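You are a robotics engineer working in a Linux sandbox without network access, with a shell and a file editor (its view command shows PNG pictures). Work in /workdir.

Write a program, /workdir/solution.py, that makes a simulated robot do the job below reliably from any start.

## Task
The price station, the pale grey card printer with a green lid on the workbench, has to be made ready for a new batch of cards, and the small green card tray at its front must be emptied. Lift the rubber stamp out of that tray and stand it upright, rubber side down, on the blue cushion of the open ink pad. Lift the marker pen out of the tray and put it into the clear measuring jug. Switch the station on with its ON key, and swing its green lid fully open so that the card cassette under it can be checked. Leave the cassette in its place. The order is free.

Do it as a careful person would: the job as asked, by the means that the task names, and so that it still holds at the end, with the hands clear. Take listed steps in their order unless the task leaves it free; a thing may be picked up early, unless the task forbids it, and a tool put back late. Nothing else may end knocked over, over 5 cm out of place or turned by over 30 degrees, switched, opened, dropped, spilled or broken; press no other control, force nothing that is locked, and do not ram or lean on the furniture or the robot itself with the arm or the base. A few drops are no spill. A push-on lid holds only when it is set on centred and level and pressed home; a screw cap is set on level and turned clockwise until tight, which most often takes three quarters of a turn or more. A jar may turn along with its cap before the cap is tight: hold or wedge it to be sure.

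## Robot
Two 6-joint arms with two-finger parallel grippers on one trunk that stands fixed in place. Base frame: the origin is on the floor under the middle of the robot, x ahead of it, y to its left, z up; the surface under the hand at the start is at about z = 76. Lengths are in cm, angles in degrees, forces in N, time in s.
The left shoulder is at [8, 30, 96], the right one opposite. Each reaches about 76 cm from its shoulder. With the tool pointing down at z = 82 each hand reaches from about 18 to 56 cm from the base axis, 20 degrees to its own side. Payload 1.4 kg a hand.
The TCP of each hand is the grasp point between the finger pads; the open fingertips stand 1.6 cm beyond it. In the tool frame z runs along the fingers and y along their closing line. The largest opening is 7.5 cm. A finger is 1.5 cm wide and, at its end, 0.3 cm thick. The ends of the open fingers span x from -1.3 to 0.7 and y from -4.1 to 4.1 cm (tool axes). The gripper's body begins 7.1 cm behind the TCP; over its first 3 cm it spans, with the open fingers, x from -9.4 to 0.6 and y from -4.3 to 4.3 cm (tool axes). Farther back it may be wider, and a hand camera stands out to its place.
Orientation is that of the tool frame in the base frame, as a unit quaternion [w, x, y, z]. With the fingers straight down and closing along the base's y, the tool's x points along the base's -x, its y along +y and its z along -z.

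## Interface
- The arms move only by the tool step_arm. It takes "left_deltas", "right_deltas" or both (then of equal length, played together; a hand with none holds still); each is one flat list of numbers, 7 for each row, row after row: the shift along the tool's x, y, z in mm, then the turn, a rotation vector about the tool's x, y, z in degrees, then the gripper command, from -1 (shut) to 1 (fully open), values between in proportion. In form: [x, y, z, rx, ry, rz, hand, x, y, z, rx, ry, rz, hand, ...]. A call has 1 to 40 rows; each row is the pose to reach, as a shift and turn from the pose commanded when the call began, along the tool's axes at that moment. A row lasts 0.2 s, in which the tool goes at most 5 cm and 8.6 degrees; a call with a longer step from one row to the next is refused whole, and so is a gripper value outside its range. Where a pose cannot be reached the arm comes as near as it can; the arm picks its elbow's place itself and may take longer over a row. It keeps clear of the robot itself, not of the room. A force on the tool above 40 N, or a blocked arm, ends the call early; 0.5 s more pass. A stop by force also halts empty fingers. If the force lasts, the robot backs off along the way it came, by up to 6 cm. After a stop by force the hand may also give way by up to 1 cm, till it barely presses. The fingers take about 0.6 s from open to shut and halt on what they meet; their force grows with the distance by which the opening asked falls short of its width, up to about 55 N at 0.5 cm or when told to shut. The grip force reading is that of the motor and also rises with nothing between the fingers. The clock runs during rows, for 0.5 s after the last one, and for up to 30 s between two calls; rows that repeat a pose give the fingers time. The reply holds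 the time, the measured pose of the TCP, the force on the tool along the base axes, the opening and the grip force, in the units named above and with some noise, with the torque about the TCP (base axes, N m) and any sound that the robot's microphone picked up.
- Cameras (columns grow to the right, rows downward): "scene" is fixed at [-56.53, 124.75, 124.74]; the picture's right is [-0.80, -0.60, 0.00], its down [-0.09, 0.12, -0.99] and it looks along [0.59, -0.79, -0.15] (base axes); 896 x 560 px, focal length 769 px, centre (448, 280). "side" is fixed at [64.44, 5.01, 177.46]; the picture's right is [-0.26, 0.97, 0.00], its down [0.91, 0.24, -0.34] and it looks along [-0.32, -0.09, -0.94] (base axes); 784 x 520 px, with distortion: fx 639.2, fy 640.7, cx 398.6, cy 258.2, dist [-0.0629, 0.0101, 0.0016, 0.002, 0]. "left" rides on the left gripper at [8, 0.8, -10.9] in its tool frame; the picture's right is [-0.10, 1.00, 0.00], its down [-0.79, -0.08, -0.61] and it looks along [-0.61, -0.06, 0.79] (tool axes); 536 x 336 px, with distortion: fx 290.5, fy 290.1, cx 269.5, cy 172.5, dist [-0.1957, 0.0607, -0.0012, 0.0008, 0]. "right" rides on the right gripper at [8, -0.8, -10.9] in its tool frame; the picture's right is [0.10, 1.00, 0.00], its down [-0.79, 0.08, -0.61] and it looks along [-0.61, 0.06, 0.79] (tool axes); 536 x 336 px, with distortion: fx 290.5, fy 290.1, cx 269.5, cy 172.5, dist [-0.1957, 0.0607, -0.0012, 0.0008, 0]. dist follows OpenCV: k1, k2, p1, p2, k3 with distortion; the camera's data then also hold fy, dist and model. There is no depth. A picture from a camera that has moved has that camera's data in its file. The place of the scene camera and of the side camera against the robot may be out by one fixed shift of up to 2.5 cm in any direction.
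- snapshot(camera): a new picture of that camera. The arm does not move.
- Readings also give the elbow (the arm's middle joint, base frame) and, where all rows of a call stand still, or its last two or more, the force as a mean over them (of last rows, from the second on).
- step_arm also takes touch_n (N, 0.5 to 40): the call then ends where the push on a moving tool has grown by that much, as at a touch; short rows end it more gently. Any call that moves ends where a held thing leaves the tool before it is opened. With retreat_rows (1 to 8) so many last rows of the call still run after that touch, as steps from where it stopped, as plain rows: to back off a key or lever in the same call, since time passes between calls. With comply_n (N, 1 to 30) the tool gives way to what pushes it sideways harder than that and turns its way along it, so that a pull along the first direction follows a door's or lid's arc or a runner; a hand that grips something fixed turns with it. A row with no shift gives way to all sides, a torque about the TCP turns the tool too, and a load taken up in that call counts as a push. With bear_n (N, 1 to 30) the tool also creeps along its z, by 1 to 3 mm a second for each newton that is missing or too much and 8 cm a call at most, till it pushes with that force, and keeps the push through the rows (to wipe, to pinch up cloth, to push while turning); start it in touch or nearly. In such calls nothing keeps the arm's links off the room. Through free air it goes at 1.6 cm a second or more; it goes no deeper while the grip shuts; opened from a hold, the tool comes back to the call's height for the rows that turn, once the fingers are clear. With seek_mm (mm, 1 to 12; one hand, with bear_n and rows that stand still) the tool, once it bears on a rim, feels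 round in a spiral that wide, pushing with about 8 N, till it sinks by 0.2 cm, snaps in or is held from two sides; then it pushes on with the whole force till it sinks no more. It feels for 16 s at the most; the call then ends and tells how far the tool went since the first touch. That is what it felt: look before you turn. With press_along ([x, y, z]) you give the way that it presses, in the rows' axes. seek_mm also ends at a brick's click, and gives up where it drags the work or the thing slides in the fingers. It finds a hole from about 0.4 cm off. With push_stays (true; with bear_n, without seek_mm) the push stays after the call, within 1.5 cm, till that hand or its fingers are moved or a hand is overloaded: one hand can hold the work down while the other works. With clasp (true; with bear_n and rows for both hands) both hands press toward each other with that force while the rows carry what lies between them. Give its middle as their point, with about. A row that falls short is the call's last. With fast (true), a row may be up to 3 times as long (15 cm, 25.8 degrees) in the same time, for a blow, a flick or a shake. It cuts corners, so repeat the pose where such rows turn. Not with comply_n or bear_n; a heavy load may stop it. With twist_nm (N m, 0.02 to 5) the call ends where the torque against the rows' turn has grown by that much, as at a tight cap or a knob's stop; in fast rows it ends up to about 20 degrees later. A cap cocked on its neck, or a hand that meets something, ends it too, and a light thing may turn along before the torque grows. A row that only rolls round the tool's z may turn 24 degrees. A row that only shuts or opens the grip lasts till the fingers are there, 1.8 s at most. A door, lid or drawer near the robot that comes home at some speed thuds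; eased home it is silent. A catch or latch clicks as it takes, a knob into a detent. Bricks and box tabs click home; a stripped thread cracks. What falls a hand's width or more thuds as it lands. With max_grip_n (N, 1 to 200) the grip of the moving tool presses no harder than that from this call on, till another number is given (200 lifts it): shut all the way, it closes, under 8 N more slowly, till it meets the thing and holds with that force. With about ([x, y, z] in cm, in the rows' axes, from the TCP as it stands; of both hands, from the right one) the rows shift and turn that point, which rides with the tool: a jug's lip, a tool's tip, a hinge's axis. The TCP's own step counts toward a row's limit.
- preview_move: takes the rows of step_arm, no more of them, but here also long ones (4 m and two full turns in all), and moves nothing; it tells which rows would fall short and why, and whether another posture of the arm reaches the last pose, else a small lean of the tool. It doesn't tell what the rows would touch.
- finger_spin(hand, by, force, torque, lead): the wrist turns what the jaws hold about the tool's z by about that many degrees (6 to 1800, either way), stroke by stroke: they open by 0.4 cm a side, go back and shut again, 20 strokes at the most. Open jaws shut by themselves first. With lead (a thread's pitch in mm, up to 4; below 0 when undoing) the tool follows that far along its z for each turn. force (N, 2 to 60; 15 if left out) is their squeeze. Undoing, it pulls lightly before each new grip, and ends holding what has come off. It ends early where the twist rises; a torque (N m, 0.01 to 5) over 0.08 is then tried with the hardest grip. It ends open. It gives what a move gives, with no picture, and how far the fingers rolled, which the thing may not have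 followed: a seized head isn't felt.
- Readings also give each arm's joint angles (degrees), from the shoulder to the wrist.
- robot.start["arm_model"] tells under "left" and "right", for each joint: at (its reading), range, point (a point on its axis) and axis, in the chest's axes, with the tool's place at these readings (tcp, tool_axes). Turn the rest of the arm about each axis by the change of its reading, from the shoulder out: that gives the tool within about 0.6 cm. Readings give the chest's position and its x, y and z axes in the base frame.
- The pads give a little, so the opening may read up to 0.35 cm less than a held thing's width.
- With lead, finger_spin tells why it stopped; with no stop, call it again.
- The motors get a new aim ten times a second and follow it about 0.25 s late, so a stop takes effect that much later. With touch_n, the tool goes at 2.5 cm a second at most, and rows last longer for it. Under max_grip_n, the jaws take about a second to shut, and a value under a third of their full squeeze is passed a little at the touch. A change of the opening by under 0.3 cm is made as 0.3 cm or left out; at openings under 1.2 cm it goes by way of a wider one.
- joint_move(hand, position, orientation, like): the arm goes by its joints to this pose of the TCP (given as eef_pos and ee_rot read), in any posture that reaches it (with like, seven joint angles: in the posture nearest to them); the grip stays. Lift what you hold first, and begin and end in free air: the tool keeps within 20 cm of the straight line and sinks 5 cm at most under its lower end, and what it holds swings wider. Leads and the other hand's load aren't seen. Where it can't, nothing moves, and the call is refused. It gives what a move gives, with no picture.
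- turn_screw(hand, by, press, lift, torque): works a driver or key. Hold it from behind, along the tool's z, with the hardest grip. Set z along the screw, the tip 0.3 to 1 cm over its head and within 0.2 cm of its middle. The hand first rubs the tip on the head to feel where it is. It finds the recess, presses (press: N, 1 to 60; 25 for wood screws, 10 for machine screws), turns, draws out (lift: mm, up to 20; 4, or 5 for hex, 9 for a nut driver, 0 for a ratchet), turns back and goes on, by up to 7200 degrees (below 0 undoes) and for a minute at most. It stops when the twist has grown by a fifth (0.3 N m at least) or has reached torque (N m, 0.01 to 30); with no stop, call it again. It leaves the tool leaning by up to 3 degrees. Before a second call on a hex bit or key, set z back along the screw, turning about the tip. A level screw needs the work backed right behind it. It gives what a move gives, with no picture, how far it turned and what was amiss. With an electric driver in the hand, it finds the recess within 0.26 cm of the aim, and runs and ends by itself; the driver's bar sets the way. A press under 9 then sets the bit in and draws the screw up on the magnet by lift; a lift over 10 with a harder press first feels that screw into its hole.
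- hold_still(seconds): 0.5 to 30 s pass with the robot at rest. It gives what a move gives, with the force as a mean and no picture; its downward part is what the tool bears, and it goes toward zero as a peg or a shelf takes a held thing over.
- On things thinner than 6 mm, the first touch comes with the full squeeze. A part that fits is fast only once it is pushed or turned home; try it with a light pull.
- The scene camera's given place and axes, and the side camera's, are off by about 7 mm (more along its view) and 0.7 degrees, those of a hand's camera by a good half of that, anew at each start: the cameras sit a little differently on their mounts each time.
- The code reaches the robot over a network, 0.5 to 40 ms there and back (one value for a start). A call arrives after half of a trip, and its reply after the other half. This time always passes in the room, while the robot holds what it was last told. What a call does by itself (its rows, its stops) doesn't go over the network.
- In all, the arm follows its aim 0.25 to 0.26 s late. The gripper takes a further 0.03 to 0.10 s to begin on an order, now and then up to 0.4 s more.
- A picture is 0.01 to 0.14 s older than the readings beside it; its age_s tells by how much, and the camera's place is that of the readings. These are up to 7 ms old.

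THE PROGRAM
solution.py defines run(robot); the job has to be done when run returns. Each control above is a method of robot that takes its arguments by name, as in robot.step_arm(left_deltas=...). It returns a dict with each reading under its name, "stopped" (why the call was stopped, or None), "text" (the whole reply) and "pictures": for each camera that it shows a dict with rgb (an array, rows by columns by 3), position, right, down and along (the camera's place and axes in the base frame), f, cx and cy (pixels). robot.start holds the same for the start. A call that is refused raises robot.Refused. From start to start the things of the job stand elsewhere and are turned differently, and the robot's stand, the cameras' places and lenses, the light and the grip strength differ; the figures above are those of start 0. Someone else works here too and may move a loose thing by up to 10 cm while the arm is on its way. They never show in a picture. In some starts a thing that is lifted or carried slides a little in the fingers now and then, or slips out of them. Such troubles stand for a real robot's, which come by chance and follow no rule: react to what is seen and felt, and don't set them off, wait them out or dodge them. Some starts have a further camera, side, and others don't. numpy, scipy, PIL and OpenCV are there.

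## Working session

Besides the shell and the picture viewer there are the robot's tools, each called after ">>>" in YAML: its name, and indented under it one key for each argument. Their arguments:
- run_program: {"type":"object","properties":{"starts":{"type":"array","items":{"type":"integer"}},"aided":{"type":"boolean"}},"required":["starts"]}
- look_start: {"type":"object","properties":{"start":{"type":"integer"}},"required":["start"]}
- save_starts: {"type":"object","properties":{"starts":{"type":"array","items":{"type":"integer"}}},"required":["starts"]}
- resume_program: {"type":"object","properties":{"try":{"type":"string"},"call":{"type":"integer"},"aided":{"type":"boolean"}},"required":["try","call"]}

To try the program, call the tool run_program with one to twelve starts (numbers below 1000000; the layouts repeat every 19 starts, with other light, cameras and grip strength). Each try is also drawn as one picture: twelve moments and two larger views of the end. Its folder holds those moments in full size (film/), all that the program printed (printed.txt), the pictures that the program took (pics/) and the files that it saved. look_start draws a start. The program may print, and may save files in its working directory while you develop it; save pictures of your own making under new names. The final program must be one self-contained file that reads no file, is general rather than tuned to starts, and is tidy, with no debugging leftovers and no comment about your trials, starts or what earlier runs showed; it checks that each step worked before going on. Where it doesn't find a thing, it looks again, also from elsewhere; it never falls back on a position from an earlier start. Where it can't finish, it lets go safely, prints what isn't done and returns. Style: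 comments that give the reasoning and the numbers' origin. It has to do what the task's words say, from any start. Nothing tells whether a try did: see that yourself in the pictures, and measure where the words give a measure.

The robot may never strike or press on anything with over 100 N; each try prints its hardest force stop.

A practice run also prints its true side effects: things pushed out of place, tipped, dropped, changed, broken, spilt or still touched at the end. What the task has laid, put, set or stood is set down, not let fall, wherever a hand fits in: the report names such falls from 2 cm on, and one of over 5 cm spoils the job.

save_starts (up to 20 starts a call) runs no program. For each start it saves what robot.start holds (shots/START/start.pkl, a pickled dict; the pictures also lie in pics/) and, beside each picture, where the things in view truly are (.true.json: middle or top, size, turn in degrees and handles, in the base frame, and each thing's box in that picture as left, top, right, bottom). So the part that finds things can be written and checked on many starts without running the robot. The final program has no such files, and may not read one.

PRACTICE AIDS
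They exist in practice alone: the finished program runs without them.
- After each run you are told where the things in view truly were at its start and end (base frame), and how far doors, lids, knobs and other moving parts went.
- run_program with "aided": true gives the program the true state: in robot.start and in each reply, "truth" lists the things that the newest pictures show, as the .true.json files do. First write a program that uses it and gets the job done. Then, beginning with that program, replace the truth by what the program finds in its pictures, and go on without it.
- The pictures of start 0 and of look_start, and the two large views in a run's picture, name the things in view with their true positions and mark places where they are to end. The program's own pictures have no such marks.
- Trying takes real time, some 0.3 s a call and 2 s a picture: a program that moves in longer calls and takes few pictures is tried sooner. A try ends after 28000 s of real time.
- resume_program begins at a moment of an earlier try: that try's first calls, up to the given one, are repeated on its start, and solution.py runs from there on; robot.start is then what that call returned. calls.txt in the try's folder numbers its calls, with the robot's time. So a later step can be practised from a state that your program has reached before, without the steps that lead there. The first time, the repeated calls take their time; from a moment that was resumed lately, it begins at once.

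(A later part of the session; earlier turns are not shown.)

```bash
cd /workdir && cat build.sh && wc -l src/*.py && cat src/10_geom.py src/20_vision.py
```

```text
#!/bin/bash
# usage: build.sh [dev-file...]  -> lib.py (final code) and solution.py (final code + dev files)
cd /workdir; cat src/*.py > lib.py; cat lib.py "$@" > solution.py; python3 -m py_compile solution.py
  120 src/10_geom.py
  194 src/20_vision.py
  222 src/25_shapes.py
  204 src/30_arm.py
  198 src/40_world.py
  261 src/50_job.py
  194 src/60_steps.py
 1393 total
"""Make the price station ready: stamp onto the ink pad, pen into the jug, ON key, lid open.

Lengths are in cm, angles in degrees, forces in N.  Everything is found with the hand cameras by
fitting a thing's known outline to a picture.  The same fits calibrate the robot at the start: the
fingers show how each camera sits on its mount, and the station shows each arm's joint errors.
"""
import contextlib
import copy
import itertools
from collections import namedtuple

import cv2
import numpy as np
from scipy.optimize import least_squares
from scipy.spatial.transform import Rotation

# --------------------------------------------------------------------------------------------------
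# Geometry
# --------------------------------------------------------------------------------------------------
X, Y, Z = np.eye(3)
TABLE = 76.0  # height of the workbench, from the robot's description


def rot(axis, degrees):
    """Matrix of a turn about a unit axis."""
    x, y, z = axis
    cross = np.array([[0, -z, y], [z, 0, -x], [-y, x, 0]])
    angle = np.radians(degrees)
    return np.eye(3) + np.sin(angle) * cross + (1 - np.cos(angle)) * cross @ cross


def turn(vector):
    """Matrix of a rotation vector given in degrees."""
    return cv2.Rodrigues(np.radians(np.asarray(vector, float)))[0]


def turn_of(matrix):
    """Rotation vector, in degrees, of a matrix."""
    return Rotation.from_matrix(matrix).as_rotvec(degrees=True)


def upright(matrix):
    """The true rotation nearest to axes that were given with rounded figures."""
    return Rotation.from_matrix(matrix).as_matrix()


def norm(vector):
    return np.linalg.norm(vector, axis=-1)


def bearing(vector):
    """Direction of a vector seen from above."""
    return np.degrees(np.arctan2(vector[1], vector[0]))


def pointing(tilt, yaw=0.0, roll=0.0):
    """Tool axes: fingers down, rolled, then tilted up by `tilt` toward the direction `yaw`."""
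    return rot(Z, yaw) @ rot(Y, -tilt) @ rot(Z, roll) @ np.diag([-1.0, 1.0, -1.0])


class Pose:
    """A place p and axes R.  `pose @ other` chains two poses, `pose(points)` carries points."""

    def __init__(self, p=(0, 0, 0), R=np.eye(3)):
        self.p, self.R = np.array(p, float), np.array(R, float)

    @staticmethod
    def level(x, y, z, yaw):
        return Pose((x, y, z), rot(Z, yaw))

    @staticmethod
    def pinned(point, place, R):
        """The pose with axes R that brings its own `point` to `place`."""
        return Pose(place - R @ np.asarray(point, float), R)

    def __matmul__(self, other):
        return Pose(self(other.p), self.R @ other.R)

    def __call__(self, points):
        return np.asarray(points, float) @ self.R.T + self.p

    @property
    def inverse(self):
        return Pose(-self.p @ self.R, self.R.T)

    @property
    def yaw(self):
        return bearing(self.R[:, 0])

    def moved(self, shift, rotation=(0, 0, 0)):
        """Shifted, and turned about its own origin, along the outer frame's axes."""
        return Pose(self.p + shift, turn(rotation) @ self.R)

    def gap_to(self, other):
        """Shift and rotation vector, in the outer frame, that lead to another pose."""
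        return other.p - self.p, turn_of(other.R @ self.R.T)

    def toward(self, other, share):
        shift, rotation = self.gap_to(other)
        return self.moved(share * shift, share * rotation)


def lean(pose):
    """How far a pose's z axis is from upright."""
    return np.degrees(np.arccos(np.clip(pose.R[2, 2], -1, 1)))


def box(x0, x1, y0, y1, z0, z1):
    """Corners of a box."""
    return np.array(list(itertools.product((x0, x1), (y0, y1), (z0, z1))), float)


def lathe(*profile, at=(0, 0, 0), along=Z, sides=24):
    """Points of a round body, from (distance along its axis, radius) pairs."""
    first = X if along[2] else Y
    angles = np.linspace(0, 2 * np.pi, sides, endpoint=False)[:, None]
    circle = np.cos(angles) * first + np.sin(angles) * np.cross(along, first)
    return np.vstack([at + height * along + radius * circle for height, radius in profile])




# --------------------------------------------------------------------------------------------------
# Seeing: outlines of known shapes are fitted to the edges in a picture
# --------------------------------------------------------------------------------------------------
# A shade weighs the relative changes of red, green and blue.  A step in it across an outline then
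# does not depend on the exposure or on the colour cast.
DARK = (-0.3, -0.5, -0.2)
WHITE = (0.0, 0.0, 1.0)  # wood, green plastic and red all reflect little blue
RED = (1.0, -1.0, 0.0)
WARM = (1.0, 0.0, -1.0)
COOL = (-1.0, 0.0, 1.0)
TEAL = (-1.0, 0.5, 0.5)
BLUE = (-0.5, 0.0, 1.0)  # sets blue off from black as well as from wood

# A thing is a list of convex parts, each with the shade in which it exceeds its surroundings and
# the least step in that shade that counts as its edge.
Part = namedtuple("Part", "points shade step")
Outline = namedtuple("Outline", "points tangents weights steps")
Fit = namedtuple("Fit", "pose share length")  # how much of the visible outline was found, and how many cm
SPACING = 0.3  # between the points of an outline


class View:
    """A picture with the pose of its camera (x to the right, y down, z along the view)."""

    def __init__(self, picture, camera, bench=1.0):
        self.camera = camera
        self.focal = np.array([picture["f"], picture.get("fy", picture["f"])])
        self.centre = np.array([picture["cx"], picture["cy"]])
        self.dist = np.array(picture.get("dist", [0.0] * 5), float)
        rgb = cv2.GaussianBlur(picture["rgb"].astype(np.float32), (0, 0), 0.7)
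        # The added tenth of the mean keeps the grain of black areas from turning into colour.
        self.rgb = ((rgb + 0.1 * rgb.mean() + 1) / bench).astype(np.float32)
        self.clear = np.ones(rgb.shape[:2], np.uint8)

    def project(self, points):
        """Pixels of points, by OpenCV's lens model, which only holds near the picture."""
        local = self.camera.inverse(points)
        x, y = np.moveaxis(np.clip(local[..., :2] / np.maximum(local[..., 2:], 1), -1.5, 1.5), -1, 0)
        k1, k2, p1, p2, k3 = self.dist
        r = x * x + y * y
        gain = 1 + r * (k1 + r * (k2 + r * k3))
        bent = (x * gain + 2 * p1 * x * y + p2 * (r + 2 * x * x), y * gain + p1 * (r + 2 * y * y) + 2 * p2 * x * y)
        return np.stack(bent, -1) * self.focal + self.centre

    def onto(self, pixel, height):
        """Where a pixel's ray meets a level plane, or None if it does not point down to it."""
        flat = cv2.undistortPoints(((pixel - self.centre) / self.focal)[None, None], np.eye(3), self.dist)
        ray = self.camera.R @ np.append(flat, 1)
        return self.camera.p + ray * (height - self.camera.p[2]) / ray[2] if ray[2] < -0.2 else None

    def hide(self, points, margin=4):
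        """Leave out what lies behind a convex body, and `margin` pixels round it."""
        hull = cv2.convexHull(self.project(points).round().astype(np.int32))
        cv2.fillConvexPoly(self.clear, hull, 0)
        cv2.polylines(self.clear, [hull], True, 0, 2 * margin)

    def only(self, mask):
        """A copy that leaves out all but the inside of a mask."""
        other = copy.copy(self)
        other.clear = self.clear & cv2.erode(mask.astype(np.uint8), np.ones((5, 5)))
        return other

    def shows(self, points):
        u, v = np.moveaxis(self.project(points).round().astype(int), -1, 0)
        rows, columns = self.clear.shape
        inside = (u > 2) & (u < columns - 3) & (v > 2) & (v < rows - 3) & (self.camera.inverse(points)[..., 2] > 3)
        return inside & (self.clear[v.clip(0, rows - 1), u.clip(0, columns - 1)] > 0)

    def colours(self, pixels):
        """Colours at a two-dimensional array of pixels."""
        return cv2.remap(self.rgb, pixels.astype(np.float32), None, cv2.INTER_LINEAR, borderMode=cv2.BORDER_REPLICATE)

    def blobs(self, test):
        """Middles of the largest patches whose log colours pass test(red, green, blue)."""
        mask = cv2.morphologyEx(test(*cv2.split(np.log(self.rgb))) * self.clear, cv2.MORPH_OPEN, np.ones((2, 2)))
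        mask = cv2.morphologyEx(mask, cv2.MORPH_CLOSE, np.ones((5, 5)))
        _, _, stats, middles = cv2.connectedComponentsWithStats(mask)
        areas = stats[1:, cv2.CC_STAT_AREA]
        return [middles[1 + i] for i in np.argsort(-areas)[:12] if areas[i] >= 30]

    def outline(self, parts, pose, spacing=SPACING):
        """Points every `spacing` cm along the parts' outlines, less those that another part covers."""
        def flat(points):
            local = self.camera.inverse(pose(points))
            return local[:, :2] / np.maximum(local[:, 2:], 1)

        rings = [part.points[cv2.convexHull(flat(part.points).astype(np.float32), returnPoints=False).ravel()]
                 for part in parts]
        polygons = [flat(ring) for ring in rings]
        ranges = [norm(pose(part.points.mean(0)) - self.camera.p) for part in parts]
        pieces = []
        for i, (part, ring) in enumerate(zip(parts, rings)):
            sides = np.roll(ring, -1, 0) - ring
            lengths = norm(sides) + 1e-9
            ends = np.cumsum(lengths)
            along = np.arange(spacing / 2, ends[-1], spacing)
            side = np.searchsorted(ends, along)
            tangents = sides[side] / lengths[side, None]
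            points = ring[side] + tangents * (along - ends[side] + lengths[side])[:, None]
            spots, keep = flat(points), np.ones(len(points), bool)
            for j, polygon in enumerate(polygons):
                if j != i and (ranges[j] < ranges[i] or parts[j].shade == part.shade):
                    way, to_spot = np.roll(polygon, -1, 0) - polygon, spots[:, None] - polygon
                    keep &= (way[:, 0] * to_spot[..., 1] - way[:, 1] * to_spot[..., 0]).min(1) < 0
            count = keep.sum()
            pieces.append((points[keep], tangents[keep], np.tile(part.shade, (count, 1)), np.full(count, part.step)))
        return Outline(*map(np.concatenate, zip(*pieces)))

    def inward(self, outline, pose):
        """The outline's pixels, and unit vectors from them into the part."""
        pixels = self.project(pose(outline.points))
        way = self.project(pose(outline.points + 0.01 * outline.tangents)) - pixels
        return pixels, way[:, ::-1] * (-1, 1) / (norm(way)[:, None] + 1e-9)

    def edges(self, parts, pose, reach):
        """The best edge within `reach` pixels across each visible outline point.

        Gives the points, the edges' pixels, the normals and whether an edge was there at all.
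        """
        outline = self.outline(parts, pose)
        outline = Outline(*(field[self.shows(pose(outline.points))] for field in outline))
        pixels, normals = self.inward(outline, pose)
        if not len(pixels):
            return outline.points, pixels, normals, np.zeros(0, bool)
        offsets = np.arange(-reach - 2, reach + 2.1, 0.5)
        line = pixels[:, None] + offsets[:, None] * normals[:, None]
        beside = normals[:, None, ::-1] * (1, -1)
        colours = sum(self.colours(line + k * beside) for k in (-1, 0, 1)) / 3
        profile = np.einsum("nkc,nc->nk", colours, outline.weights / colours.mean(1))
        rise = profile[:, 6:] - profile[:, :-6]  # over 3 pixels, about the width of the blur
        before, here, after = rise[:, :-2], rise[:, 1:-1], rise[:, 2:]
        offsets = offsets[4:-4]
        peak = (here >= before) & (here > after) & (here > outline.steps[:, None])
        best = (peak * here * np.exp(-0.5 * (offsets / reach) ** 2)).argmax(1)
        pick = np.arange(len(best)), best
        fine = 0.25 * (before - after)[pick] / np.minimum((before - 2 * here + after)[pick], -1e-6)
        return outline.points, pixels + (offsets[best] + fine.clip(-0.5, 0.5))[:, None] * normals, normals, peak[pick]

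    def contrast(self, parts, pose, shifts, depth):
        """For each shift of a thing: how well the shades `depth` cm inside and outside of it agree."""
        outline = self.outline(parts, pose, spacing=0.7)
        points = pose(outline.points) + shifts[:, None]
        across = self.inward(outline, pose)[1] * depth * self.focal[0] / norm(pose.p - self.camera.p)
        pixels, shown = self.project(points), self.shows(points)
        ratios = self.colours(pixels + across) / self.colours(pixels - across)
        rise = np.einsum("snc,nc->sn", np.log(ratios), outline.weights)
        return ((rise / (2 * outline.steps)).clip(-1, 1) * shown).mean(1)


def fit(views, parts, guess, slack, reach=10, pivot=None):
    """Pull a thing's outline onto the edges of some pictures, searching ever less far.

    `slack` is how far the guess may be off: cm along x, y, z and degrees about them.  These are the
    axes of `pivot`, or else the base's axes at the thing's origin.
    """
    def placed(change):
        return pivot @ Pose(change[:3], turn(change[3:])) @ pivot.inverse @ guess

    def misses(change):
        pose = placed(change)
        return np.concatenate([((view.project(pose(points)) - pixels) * normals).sum(1)[there]
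                               for view, (points, pixels, normals, there) in zip(views, edges)])

    pivot = pivot or Pose(guess.p)
    change, stiffness = np.zeros(6), np.diag(1 / np.square(slack))
    for reach in np.geomspace(reach, 2, 9).round():
        edges = [view.edges(parts, placed(change), reach) for view in views]
        miss, width = misses(change), max(0.6, reach / 4)
        slopes = np.stack([(misses(change + 0.01 * unit) - miss) / 0.01 for unit in np.eye(6)], 1)
        step = np.zeros(6)
        for _ in range(6):  # Cauchy weights, so that other things' edges do not pull
            weighted = slopes.T / (width ** 2 + (miss + slopes @ step) ** 2) / 4
            step = -np.linalg.solve(weighted @ slopes + stiffness, weighted @ miss + stiffness @ change)
        change = change + step
    hits = (abs(misses(change)) < 1.2).sum()
    return Fit(placed(change), hits / max(sum(len(points) for points, *_ in edges), 1), SPACING * hits)


def best(fits):
    return max(fits, key=lambda seen: seen.share ** 2 * seen.length)


def search(view, parts, guesses, slack, spread=0.7, depth=0.5):
    """Fit the most promising of many guesses, each tried up to `spread` cm to all sides."""
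    line = np.arange(-spread, spread + 0.01, 1.4 * depth)
    shifts = np.array(list(itertools.product(line, line, [0])))
    ranked = []
    for guess in guesses:
        scores = view.contrast(parts, guess, shifts, depth)
        ranked.append((scores.max(), guess.moved(shifts[scores.argmax()])))
    ranked.sort(key=lambda entry: -entry[0])
    return [fit([view], parts, guess, slack) for _, guess in ranked[:6]]
```

```bash
cd /workdir && cat src/25_shapes.py src/30_arm.py
```

```text
# --------------------------------------------------------------------------------------------------
# Shapes, as measured on the things themselves
# --------------------------------------------------------------------------------------------------
TIPS = (0.07, 0, 1.6)  # the middle of the shut fingers' end, in the tool's frame


def finger(side, opening):
    """A finger's corners in the tool's frame, as four cross-sections from tip to root; side is +1 or -1."""
    sections = [(1.6, -0.5, 0.28), (-1.09, -2.54, 0.76), (-3.5, -4.37, 1.76), (-5.5, -5.9, 2.6)]  # z, back, thickness
    corners = np.array([[(back, 0, z), (0.65, 0, z), (0.65, thickness, z)] for z, back, thickness in sections])
    return (corners + Y * opening / 2) * (1, side, 1)


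def fingertip(tilt):
    """The lowest corner of the fingertips of a hand tilted by so much."""
    return np.array([0.65 if tilt >= 0 else -0.5, 0, 1.6])


def hand_points(opening):
    """Points on the hand's surface, in the tool's frame: fingers, body, camera and wrist."""
    fingers = [np.linspace(near, far, 3, endpoint=False).reshape(-1, 3)
               for side in (1, -1) for near, far in itertools.pairwise(finger(side, opening)[:, ::2])]
    body = list(itertools.product((-9.4, -4.4, 0.6), (-5.5, -2, 2, 5.5), (-7.1,)))
    camera = box(6.6, 10.4, -2.3, 2.3, -13.3, -9.7)
    wrist = lathe((-12, 4), (-18, 4), (-24, 4), at=(-4.4, 0, 0), sides=6)
    return np.vstack([*fingers, body, camera, [(3.5, 0, -12)], wrist])


# The station's origin is on the bench under the middle between its keys; x runs to its back.
STATION = [
    Part(box(-1.75, 1.2, 0.15, 4.27, 12.68, 12.68), DARK, 0.1),  # green ON label
    Part(box(-1.75, 1.2, -4.27, -0.15, 12.68, 12.68), DARK, 0.1),  # red PRINT label
    Part(lathe((12.65, 1.3), at=(0, 6, 0)), DARK, 0.1),  # ON key
    Part(lathe((12.65, 1.3), at=(0, -6, 0)), DARK, 0.1),  # PRINT key
    Part(box(-9.54, -2.2, -6.13, 6.13, 2.08, 3.07), DARK, 0.1),  # tray
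    Part(box(2.88, 11.5, -6.9, 6.9, 13.45, 13.85), DARK, 0.1),  # lid
    Part(box(12.53, 12.53, -7.12, 7.12, 14.27, 17.96), DARK, 0.1),  # display
]
FRONT = STATION[:5]  # what looks the same when the lid is up
DECK = Pose(12.6 * Z)
ON_LABEL, ON_KEY = (-0.3, 2.2, 12.68), np.array([0, 6, 12.65])
TRAY, TRAY_FLOOR = (-7, 0, 4), 2.4
SCREEN = np.stack(np.meshgrid(12.53, np.linspace(-6, 6, 80), np.linspace(14.7, 17.5, 20)), -1)[:, 0]
LID = [Part(STATION[5].points, TEAL, 0.15)]
HINGE, LID_STOP = np.array([11.6, 0, 13.7]), 92
LID_INSIDE = (4.7, 0, 13.35)  # where the lid is pushed: 1.8 cm behind its edge, so that the fingers cannot slip over it


def lid(angle):
    """The pose of the lid in the station's frame."""
    return Pose.pinned(HINGE, HINGE, rot(Y, angle))


class Thing:
    """A loose thing: how it looks, how it may rest, and how much room it takes."""
    name = ""
    parts = []
    rests = []  # poses in which it can lie on a plane at height 0
    spot = (0, 0, 0)  # the point behind the middle of its coloured patch
    turns = ()  # the turns about the vertical that are worth trying
    twins = [Pose()]  # the turns after which it looks the same
    slack = (1, 1, 0.3, 1, 1, 8)
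    spread = 0.7  # how far a guess may be from the thing
    share, length = 0.65, 14  # a sighting needs this share of the visible outline, and so many cm of it
    distance = 26  # from which a camera sees it well

    @property
    def points(self):
        return np.vstack([part.points for part in self.parts])

    @property
    def corners(self):
        """A few points that span it, for the question of where it has room."""
        low, high = self.points.min(0), self.points.max(0)
        return np.array(list(itertools.product(*np.linspace(low, high, 3).T)))

    def guesses(self, view, ground, fallen):
        """Poses at the view's patches of the thing's colour; ground(place) is the height that bears it there."""
        for pixel, rest, height in itertools.product(view.blobs(self.colour), self.rests, (0, Pad.top, TRAY_FLOOR)):
            place = view.onto(pixel, TABLE + height + rest(self.spot)[2])
            if place is not None and (ground(place) == height or fallen and ground(place) is not None):
                yield from (Pose.pinned(self.spot, place, rot(Z, yaw) @ rest.R) for yaw in self.turns)

    def plain(self, pose):
        """The usual one among the poses that look alike."""
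        return pose

    def telling(self, view):
        """The part of a view in which the thing's outline can be told."""
        return view

    def believes(self, seen):
        return seen.share >= self.share and seen.length >= self.length


class Pen(Thing):
    """Its origin is its middle; x runs to its cap."""
    name = "marker pen"
    radius, end = 0.85, 6.75
    width, opening = 2 * radius, 4.5
    parts = [Part(lathe((2.0, 0.92), (end, 0.75), along=X), RED, 0.25),  # cap
             Part(lathe((-6.0, 0.84), (1.85, 0.84), along=X), WHITE, 0.1),  # barrel
             Part(lathe((-end, 0.81), (-6.0, 0.81), along=X), RED, 0.25)]  # end plug
    rests, spot, turns = [Pose(radius * Z)], (4.3, 0, 0), range(0, 360, 6)

    @staticmethod
    def colour(red, green, blue):
        return (red - green > 0.55) & (blue - green > -0.1)

    def plain(self, pose):
        """Rolled so that its y is level."""
        return Pose(pose.p, rot(Z, pose.yaw) @ rot(Y, -np.degrees(np.arcsin(pose.R[2, 0]))))

    def obstacles(self, pose):
        return [block(pose, -self.end, self.end, -1, 1, -1, 1)]

    def grips(self, pose):
        """Across the barrel, with the lower corner of the fingertips 0.7 cm under its axis.

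        Only a hand that holds one end, and leans toward the other, can stand it on the jug's floor.
        """
        stances = [(5.0, -33, 0), (5.0, -26, 0.1), (-3.0, 20, 0.05), (-3.0, 35, 0.1), (0, 15, 0), (0, 0, 0), (3.0, 10, 0.1)]
        return [(Pose.pinned(fingertip(tilt), (facing * along, 0, -0.7), pointing(tilt, 90 - 90 * facing)), cost)
                for facing in (1, -1) for along, tilt, cost in stances]


class Stamp(Thing):
    """Its origin is the middle of its rubber; x runs along its block and z up its handle."""
    name = "rubber stamp"
    knob = 6.22
    width, opening = 3.1, 6.5
    parts = [Part(np.vstack([box(-3.15, 3.15, -1.15, 1.15, 0.45, 1.65), box(-2.85, 2.85, -1.45, 1.45, 0.45, 1.65)]), WARM, 0.08),
             Part(lathe((1.65, 1.1), (3.5, 0.62)), WARM, 0.08),  # the neck, which narrows and widens again
             Part(lathe((3.5, 0.62), (5.6, 1.38)), WARM, 0.08),
             Part(lathe(*zip(knob + 1.53 * np.sin(np.linspace(-1.5, 1.5, 13)), 1.55 * np.cos(np.linspace(-1.5, 1.5, 13)))), WARM, 0.08)]
    rests = [Pose(), Pose(1.5 * Z, rot(X, 90)), Pose(3.4 * Z, rot(Y, 108))]  # upright, on a side, on an end and the knob
    spot, turns = (0, 0, 3.3), range(0, 360, 15)
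    twins = [Pose(), Pose(R=rot(Z, 180))]

    @staticmethod
    def colour(red, green, blue):
        return (red - blue > 0.2) & (red - green < 0.45) & (red - green > 0.06) & (red - blue < 0.9)

    def obstacles(self, pose):
        return [block(pose, -3.2, 3.2, -1.6, 1.6, 0, 2), block(pose, -1.5, 1.5, -1.5, 1.5, 0, 7.8)]

    def grips(self, pose):
        """By the knob: from any side if it stands, and across the handle, clear of the bench, if it lies."""
        if lean(pose) < 45:
            return [(Pose.pinned((-0.5, 0, 0.1), self.knob * Z, pointing(tilt, yaw)), abs(tilt - 22) / 200)
                    for tilt in (8, 20, 32, 44) for yaw in range(0, 360, 12)]
        knob, handle = pose(self.knob * Z), bearing(pose.R[:, 2])
        return [(pose.inverse @ Pose.pinned(fingertip(tilt), knob - 1.2 * Z, pointing(tilt, handle + way + askew)), abs(askew) / 200)
                for tilt in (-32, -20, 0, 20, 35, 48) for way in (0, 180) for askew in (-30, -15, 0, 15, 30)]


class Pad(Thing):
    """Its origin is the middle of its cushion's top; x runs along the cushion."""
    name = "ink pad"
    top = 1.4
    parts = [Part(box(-4.95, 4.95, -3.08, 3.08, 0, 0), BLUE, 0.3)]
    rests, turns = [Pose(top * Z)], range(0, 180, 10)
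    slack = (1, 1, 0.2, 0.5, 0.5, 8)

    @staticmethod
    def colour(red, green, blue):
        return (blue - red > 0.7) & (blue - green > 0.4)

    def guesses(self, view, ground, fallen):
        return super().guesses(view, lambda place: None if ground(place) is None else 0, fallen)

    def obstacles(self, pose):
        return [block(pose, -5.6, 5.6, -3.7, 3.7, -self.top, 0.2)]

    @staticmethod
    def has(stamp):
        """Whether a stamp, posed in the pad's frame, stands with all its rubber on the cushion."""
        return lean(stamp) < 10 and (abs(stamp(box(-2.9, 2.9, -1.3, 1.3, 0, 0))[:, :2]) < (4.95, 3.08)).all()


class Jug(Thing):
    """Its origin is on the bench under its axis.  Its wall is milky, so paler than the wood behind."""
    name = "measuring jug"
    height, floor = 14.5, 0.7
    parts = [Part(lathe((0, 5.0), (height, 6.0), sides=36), COOL, 0.04)]
    slack = (1.5, 1.5, 0.1, 0.3, 0.3, 0.1)
    share, length, spread = 0.55, 20, 3.5
    spot, distance = (0, 0, 5), 34

    def telling(self, view):
        """Only wood shows it: leave out what is far from the wood's colour or brightness."""
        red, green, blue = cv2.split(cv2.blur(np.log(view.rgb), (3, 3)))
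        plain = (blue - red > -0.2) & (blue - red < 0.45) & (abs(red + blue - 2 * green) < 0.2)
        light = green - np.median(green[(abs(blue - red) < 0.1) & (view.clear > 0)])
        return view.only(plain & (abs(light) < 0.5))

    def guesses(self, view, ground, fallen):
        """It has no colour of its own, so every place within reach is tried."""
        places = [np.array([x, y, TABLE]) for x in range(24, 81, 7) for y in range(-25, 60, 7)]
        return [Pose(place) for place in places if view.shows(place + Z) and ground(place) is not None]

    def obstacles(self, pose):
        return [tube(pose.p, 5.2, 6.3, TABLE + self.height)]

    def handle(self, pose):
        """The clear handle cannot be seen well, so this is the whole ring that it may be in."""
        return tube(pose.p, 6, 10.2, TABLE + self.height - 1)

    def pens(self, pose):
        """Poses in which a pen leans on the wall, whose inside is 4.8 cm from the axis there, less its radius."""
        return [Pose.pinned(-upper * Pen.end * X, pose(rot(Z, heading) @ (-back, 0, self.floor + 0.4)),
                            rot(Z, heading) @ rot(Y, np.degrees(np.arcsin((back + 4.8) / (2 * Pen.end))) - 90) @ rot(Z, 90 - 90 * upper))
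                for heading in range(0, 360, 15) for back in (0, 2, 4) for upper in (1, -1)]

    def has(self, pen):
        """Whether a pen, posed in the jug's frame, is inside; one lying on the bench is less steep."""
        return norm(pen.p[:2]) < 4.5 and pen.p[2] < 9 and abs(pen.R[2, 0]) > 0.5


PEN, STAMP, PAD, JUG = Pen(), Stamp(), Pad(), Jug()


# --------------------------------------------------------------------------------------------------
# An arm: kinematics, calibration, motion and its camera
# --------------------------------------------------------------------------------------------------
FULL_OPENING = 7.5
JOINTS = [0, 1, 3, 4, 5, 6]  # the third of the seven listed joints does not exist on this arm
STIFFNESS = np.array([8000, 8000, 8000, 1000, 1000, 1000])  # N cm per radian: the force read against the joints' lag
Load = namedtuple("Load", "thing grip home")  # what a hand holds, the tool's pose in its frame, and where it lay


class Mishap(Exception):
    """Something is not as it was last seen, so the step has to look again and start over."""


class Chain:
    """An arm's kinematics from the robot's own model, for many postures at once."""

    def __init__(self, start, hand):
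        model = start["arm_model"][hand]
        chest = Pose(start["chest position"], upright(np.transpose(start["chest axes"])))
        self.rest = np.array(model["at"])[JOINTS]
        self.low, self.high = np.array(model["range"])[JOINTS].T
        self.points = chest(model["point"])[JOINTS]
        axes = (np.array(model["axis"]) @ chest.R.T)[JOINTS]
        self.axes = axes / norm(axes)[:, None]
        self.tool = chest @ Pose(model["tcp"], upright(np.transpose(model["tool_axes"])))

    def forward(self, angles):
        """For rows of joint angles: the tool's places and axes, and the joints' points and axes."""
        R, p, points, axes = np.tile(np.eye(3), (len(angles), 1, 1)), np.zeros((len(angles), 3)), [], []
        for point, axis, angle in zip(self.points, self.axes, (angles - self.rest).T):
            points.append(R @ point + p)
            axes.append(R @ axis)
            R = R @ rot(axis, angle[:, None, None])
            p = points[-1] - R @ point
        return R @ self.tool.p + p, R @ self.tool.R, np.stack(points, 1), np.stack(axes, 1)

    def poses(self, angles):
        return [Pose(p, R) for p, R in zip(*self.forward(np.atleast_2d(angles))[:2])]

    def skeletons(self, angles):
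        """For rows of joint angles: points along the middle of the arm, from the elbow to the fingers and the camera."""
        p, R, joints, _ = self.forward(np.atleast_2d(angles))
        hand = np.array([(-4.4, 0, -16), (-4.4, 3, -8), (-4.4, -3, -8), (-1.5, 0, -3), (2.5, 0, -12), (8.5, 0, -11.5)])
        return np.hstack([np.linspace(joints[:, 2], joints[:, 3], 5, axis=1), joints[:, 4:5], p[:, None] + hand @ R.transpose(0, 2, 1)])

    def solve(self, poses):
        """Joint angles for tool poses, and the degrees that they keep from the nearest limit.

        A pose out of reach gets a negative figure that grows with the miss.
        """
        places, axes = np.array([pose.p for pose in poses]), np.array([pose.R for pose in poses])
        angles = np.tile(self.rest, (len(poses), 1))
        angles[:, 0] += self.axes[0, 2] * (bearing((places - self.points[0]).T) - bearing(self.tool.p - self.points[0]))
        for _ in range(16):  # damped least squares; a radian counts as the hand's length, 20 cm
            p, R, points, ways = self.forward(angles)
            miss = np.hstack([places - p, 20 * np.radians(turn_of(axes @ R.transpose(0, 2, 1)))])
            slopes = np.concatenate([np.cross(ways, p[:, None] - points), 20 * ways], 2)
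            step = np.degrees(np.linalg.solve(slopes @ slopes.transpose(0, 2, 1) + np.eye(6), slopes @ miss[..., None]))
            step = step[..., 0] / np.maximum(1, abs(step).max(1) / 30)
            angles = (angles + step).clip(self.low, self.high)
        room = np.minimum(angles - self.low, self.high - angles)
        room[:, 2] -= 10  # a nearly straight elbow has little reach left to correct with
        return angles, np.where(norm(miss) < 0.05, room.min(1), -10 - norm(miss))


class Arm:
    """Poses here are true ones: the joints' readings plus the errors found by calibration."""

    def __init__(self, robot, hand):
        self.robot, self.hand = robot, hand
        self.chain = Chain(robot.start, hand)
        self.errors = np.zeros(6)  # true joint angles less their readings
        self.mount_error = np.zeros(3)  # true place of the camera less its given one, in the tool's frame
        self.bench = 1.0  # colour of the bench in this camera
        self.grip = 1.0  # the last gripper command
        self.load = None
        self.note(robot.start)
        self.aim = self.angles

    def note(self, reply):
        self.reply = reply
        quaternion = np.roll(reply[f"{self.hand}_ee_rot"], -1)
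        self.read = Pose(reply[f"{self.hand}_eef_pos"], Rotation.from_quat(quaternion).as_matrix())
        self.readings = np.array(reply[f"{self.hand}_joint angles"])[JOINTS]
        self.opening = reply[f"{self.hand}_gripper_width"]

    @property
    def angles(self):
        return self.readings + self.errors

    @property
    def pose(self):
        # The joint readings are rounded more coarsely than the pose, so they only give the correction.
        read, true = self.chain.poses([self.readings, self.angles])
        return self.read @ read.inverse @ true

    def sweep(self, postures, pace, origin):
        """Rows that lead by the joints through some postures, at most `pace` cm or twice as many degrees each."""
        rows = [origin]
        for posture in postures:
            p, R = self.chain.forward(np.linspace(rows[-1], posture, 11))[:2]
            longest = max(norm(np.diff(p, axis=0)).max(), norm(turn_of(R[1:] @ R[:-1].transpose(0, 2, 1))).max() / 2)
            rows += list(np.linspace(rows[-1], posture, int(10 * longest / pace) + 2)[1:])
        return rows

    def follow(self, postures, pace=1.0, onward=False, **options):
        """Run through postures, given as true joint angles.

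        The steps are reckoned from where the tool is, and the robot adds them to where it was told
        to be.  So the lead that the soft joints need against sag and friction is carried along.
        With `onward` they are reckoned from the last call's end, which gives up a lead put on by it.
        """
        rows = self.sweep([*postures, postures[-1]], pace, self.aim if onward else self.angles)
        self.aim, poses = rows[-1], self.chain.poses(rows - self.errors)
        for first in range(0, len(poses) - 1, 40):  # a call takes 40 rows
            steps = [poses[first].inverse @ pose for pose in poses[first + 1:first + 41]]
            deltas = [float(value) for step in steps for value in (*10 * step.p, *turn_of(step.R), self.grip)]
            self.note(self.robot.step_arm(**{f"{self.hand}_deltas": deltas}, **options))
            if self.reply["stopped"]:
                raise Mishap(f"the {self.hand} arm was stopped: {self.reply['stopped']}")
            if "out of reach" in self.reply["text"]:
                break  # the call ended short, so the next one's steps would start from the wrong pose

    def slide(self, goal, pace=1.0):
        """Move the tool along a straight line."""
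        here = self.pose
        shift, rotation = here.gap_to(goal)
        count = int(max(norm(shift), norm(rotation) / 2) / pace) + 1
        self.follow(self.chain.solve([here.toward(goal, (i + 1) / count) for i in range(count)])[0], 1.5 * pace)

    def settle(self, goal, within=0.15, at_worst=1.0):
        """Slide to a pose and take up what friction leaves of the way, with 3 cm of lead (6 N) at most."""
        lead = 0
        for _ in range(5):
            self.slide(goal)
            shift, rotation = self.pose.gap_to(goal)
            lead += norm(shift)
            if lead > 3 or (norm(shift) < within and norm(rotation) < 10 * within):
                break
        if norm(shift) > at_worst:
            raise Mishap(f"the {self.hand} hand stays {norm(shift):.1f} cm short of its aim")

    def strained(self, force):
        """The posture to ask for so that the tool, held where it is, pushes with a force."""
        p, _, points, axes = self.chain.forward(self.angles[None])
        return self.angles + np.degrees(np.cross(axes[0], p - points[0]) @ force / STIFFNESS)

    def set_opening(self, opening, force=25):
        self.grip = 2 * opening / FULL_OPENING - 1
        self.follow([self.angles], max_grip_n=force)

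    def holds(self, width):
        """Whether something of this width is between the fingers; the pads give by 0.35 cm."""
        return -0.7 < self.opening - width < 0.5

    @property
    def emptied(self):
        """Whether the fingers have shut on nothing: the thinnest part of a load is 1.2 cm thick."""
        return self.opening < 0.6

    def wait(self):
        """The arm and the fingers creep on a little after a move."""
        self.note(self.robot.hold_still(seconds=0.5))

    @property
    def points(self):
        """Points on the hand and on its load, in the tool's frame."""
        held = [self.load.grip.inverse(self.load.thing.corners)] if self.load else []
        return np.vstack([hand_points(self.opening), *held])

    def view_of(self, picture, tips=0):
        """A picture as a view with the gripper left out, but for so many sections of the fingertips."""
        given = Pose(picture["position"], upright(np.transpose([picture[k] for k in ("right", "down", "along")])))
        view = View(picture, self.pose @ Pose(self.mount_error) @ self.read.inverse @ given, self.bench)
        for side in (1, -1):
            for section in range(tips, 3):
                view.hide(self.pose(finger(side, self.opening)[section:section + 2].reshape(-1, 3)))
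        view.hide(self.pose(box(-9.4, 0.6, -6.5, 6.5, -6.1, -6.1)))  # the rail that the fingers run on
        return view

    def picture(self):
        self.wait()
        return self.robot.snapshot(camera=self.hand)["pictures"][self.hand]

    def view(self):
        return self.view_of(self.picture())

    def calibrate_camera(self, pictures):
        """Find the camera's place from its view of the open fingers, and the bench's colour.

        The fingers are dark and keep their place in the picture, so the brightest of several
        pictures shows them against a light ground all round.  The last picture is the present one.
        """
        view = self.view_of({**pictures[-1], "rgb": np.max([picture["rgb"] for picture in pictures], 0)}, tips=2)
        fingers = [Part(finger(side, self.opening)[section:section + 2].reshape(-1, 3), DARK, 0.1)
                   for side in (1, -1) for section in (0, 1)]
        seen = fit([view], fingers, self.pose, slack=(0.5, 0.5, 0.5, 0.01, 0.01, 0.01), reach=16)
        self.mount_error = -self.pose.inverse(seen.pose.p)
        # The top third of the picture is what lies under the hand: mostly bare bench.
        ground = self.view_of(pictures[-1]).rgb[:110, 150:-150].reshape(-1, 3)
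        self.bench = np.median(ground[ground.sum(1) > np.median(ground.sum(1))], 0)
        return seen
```

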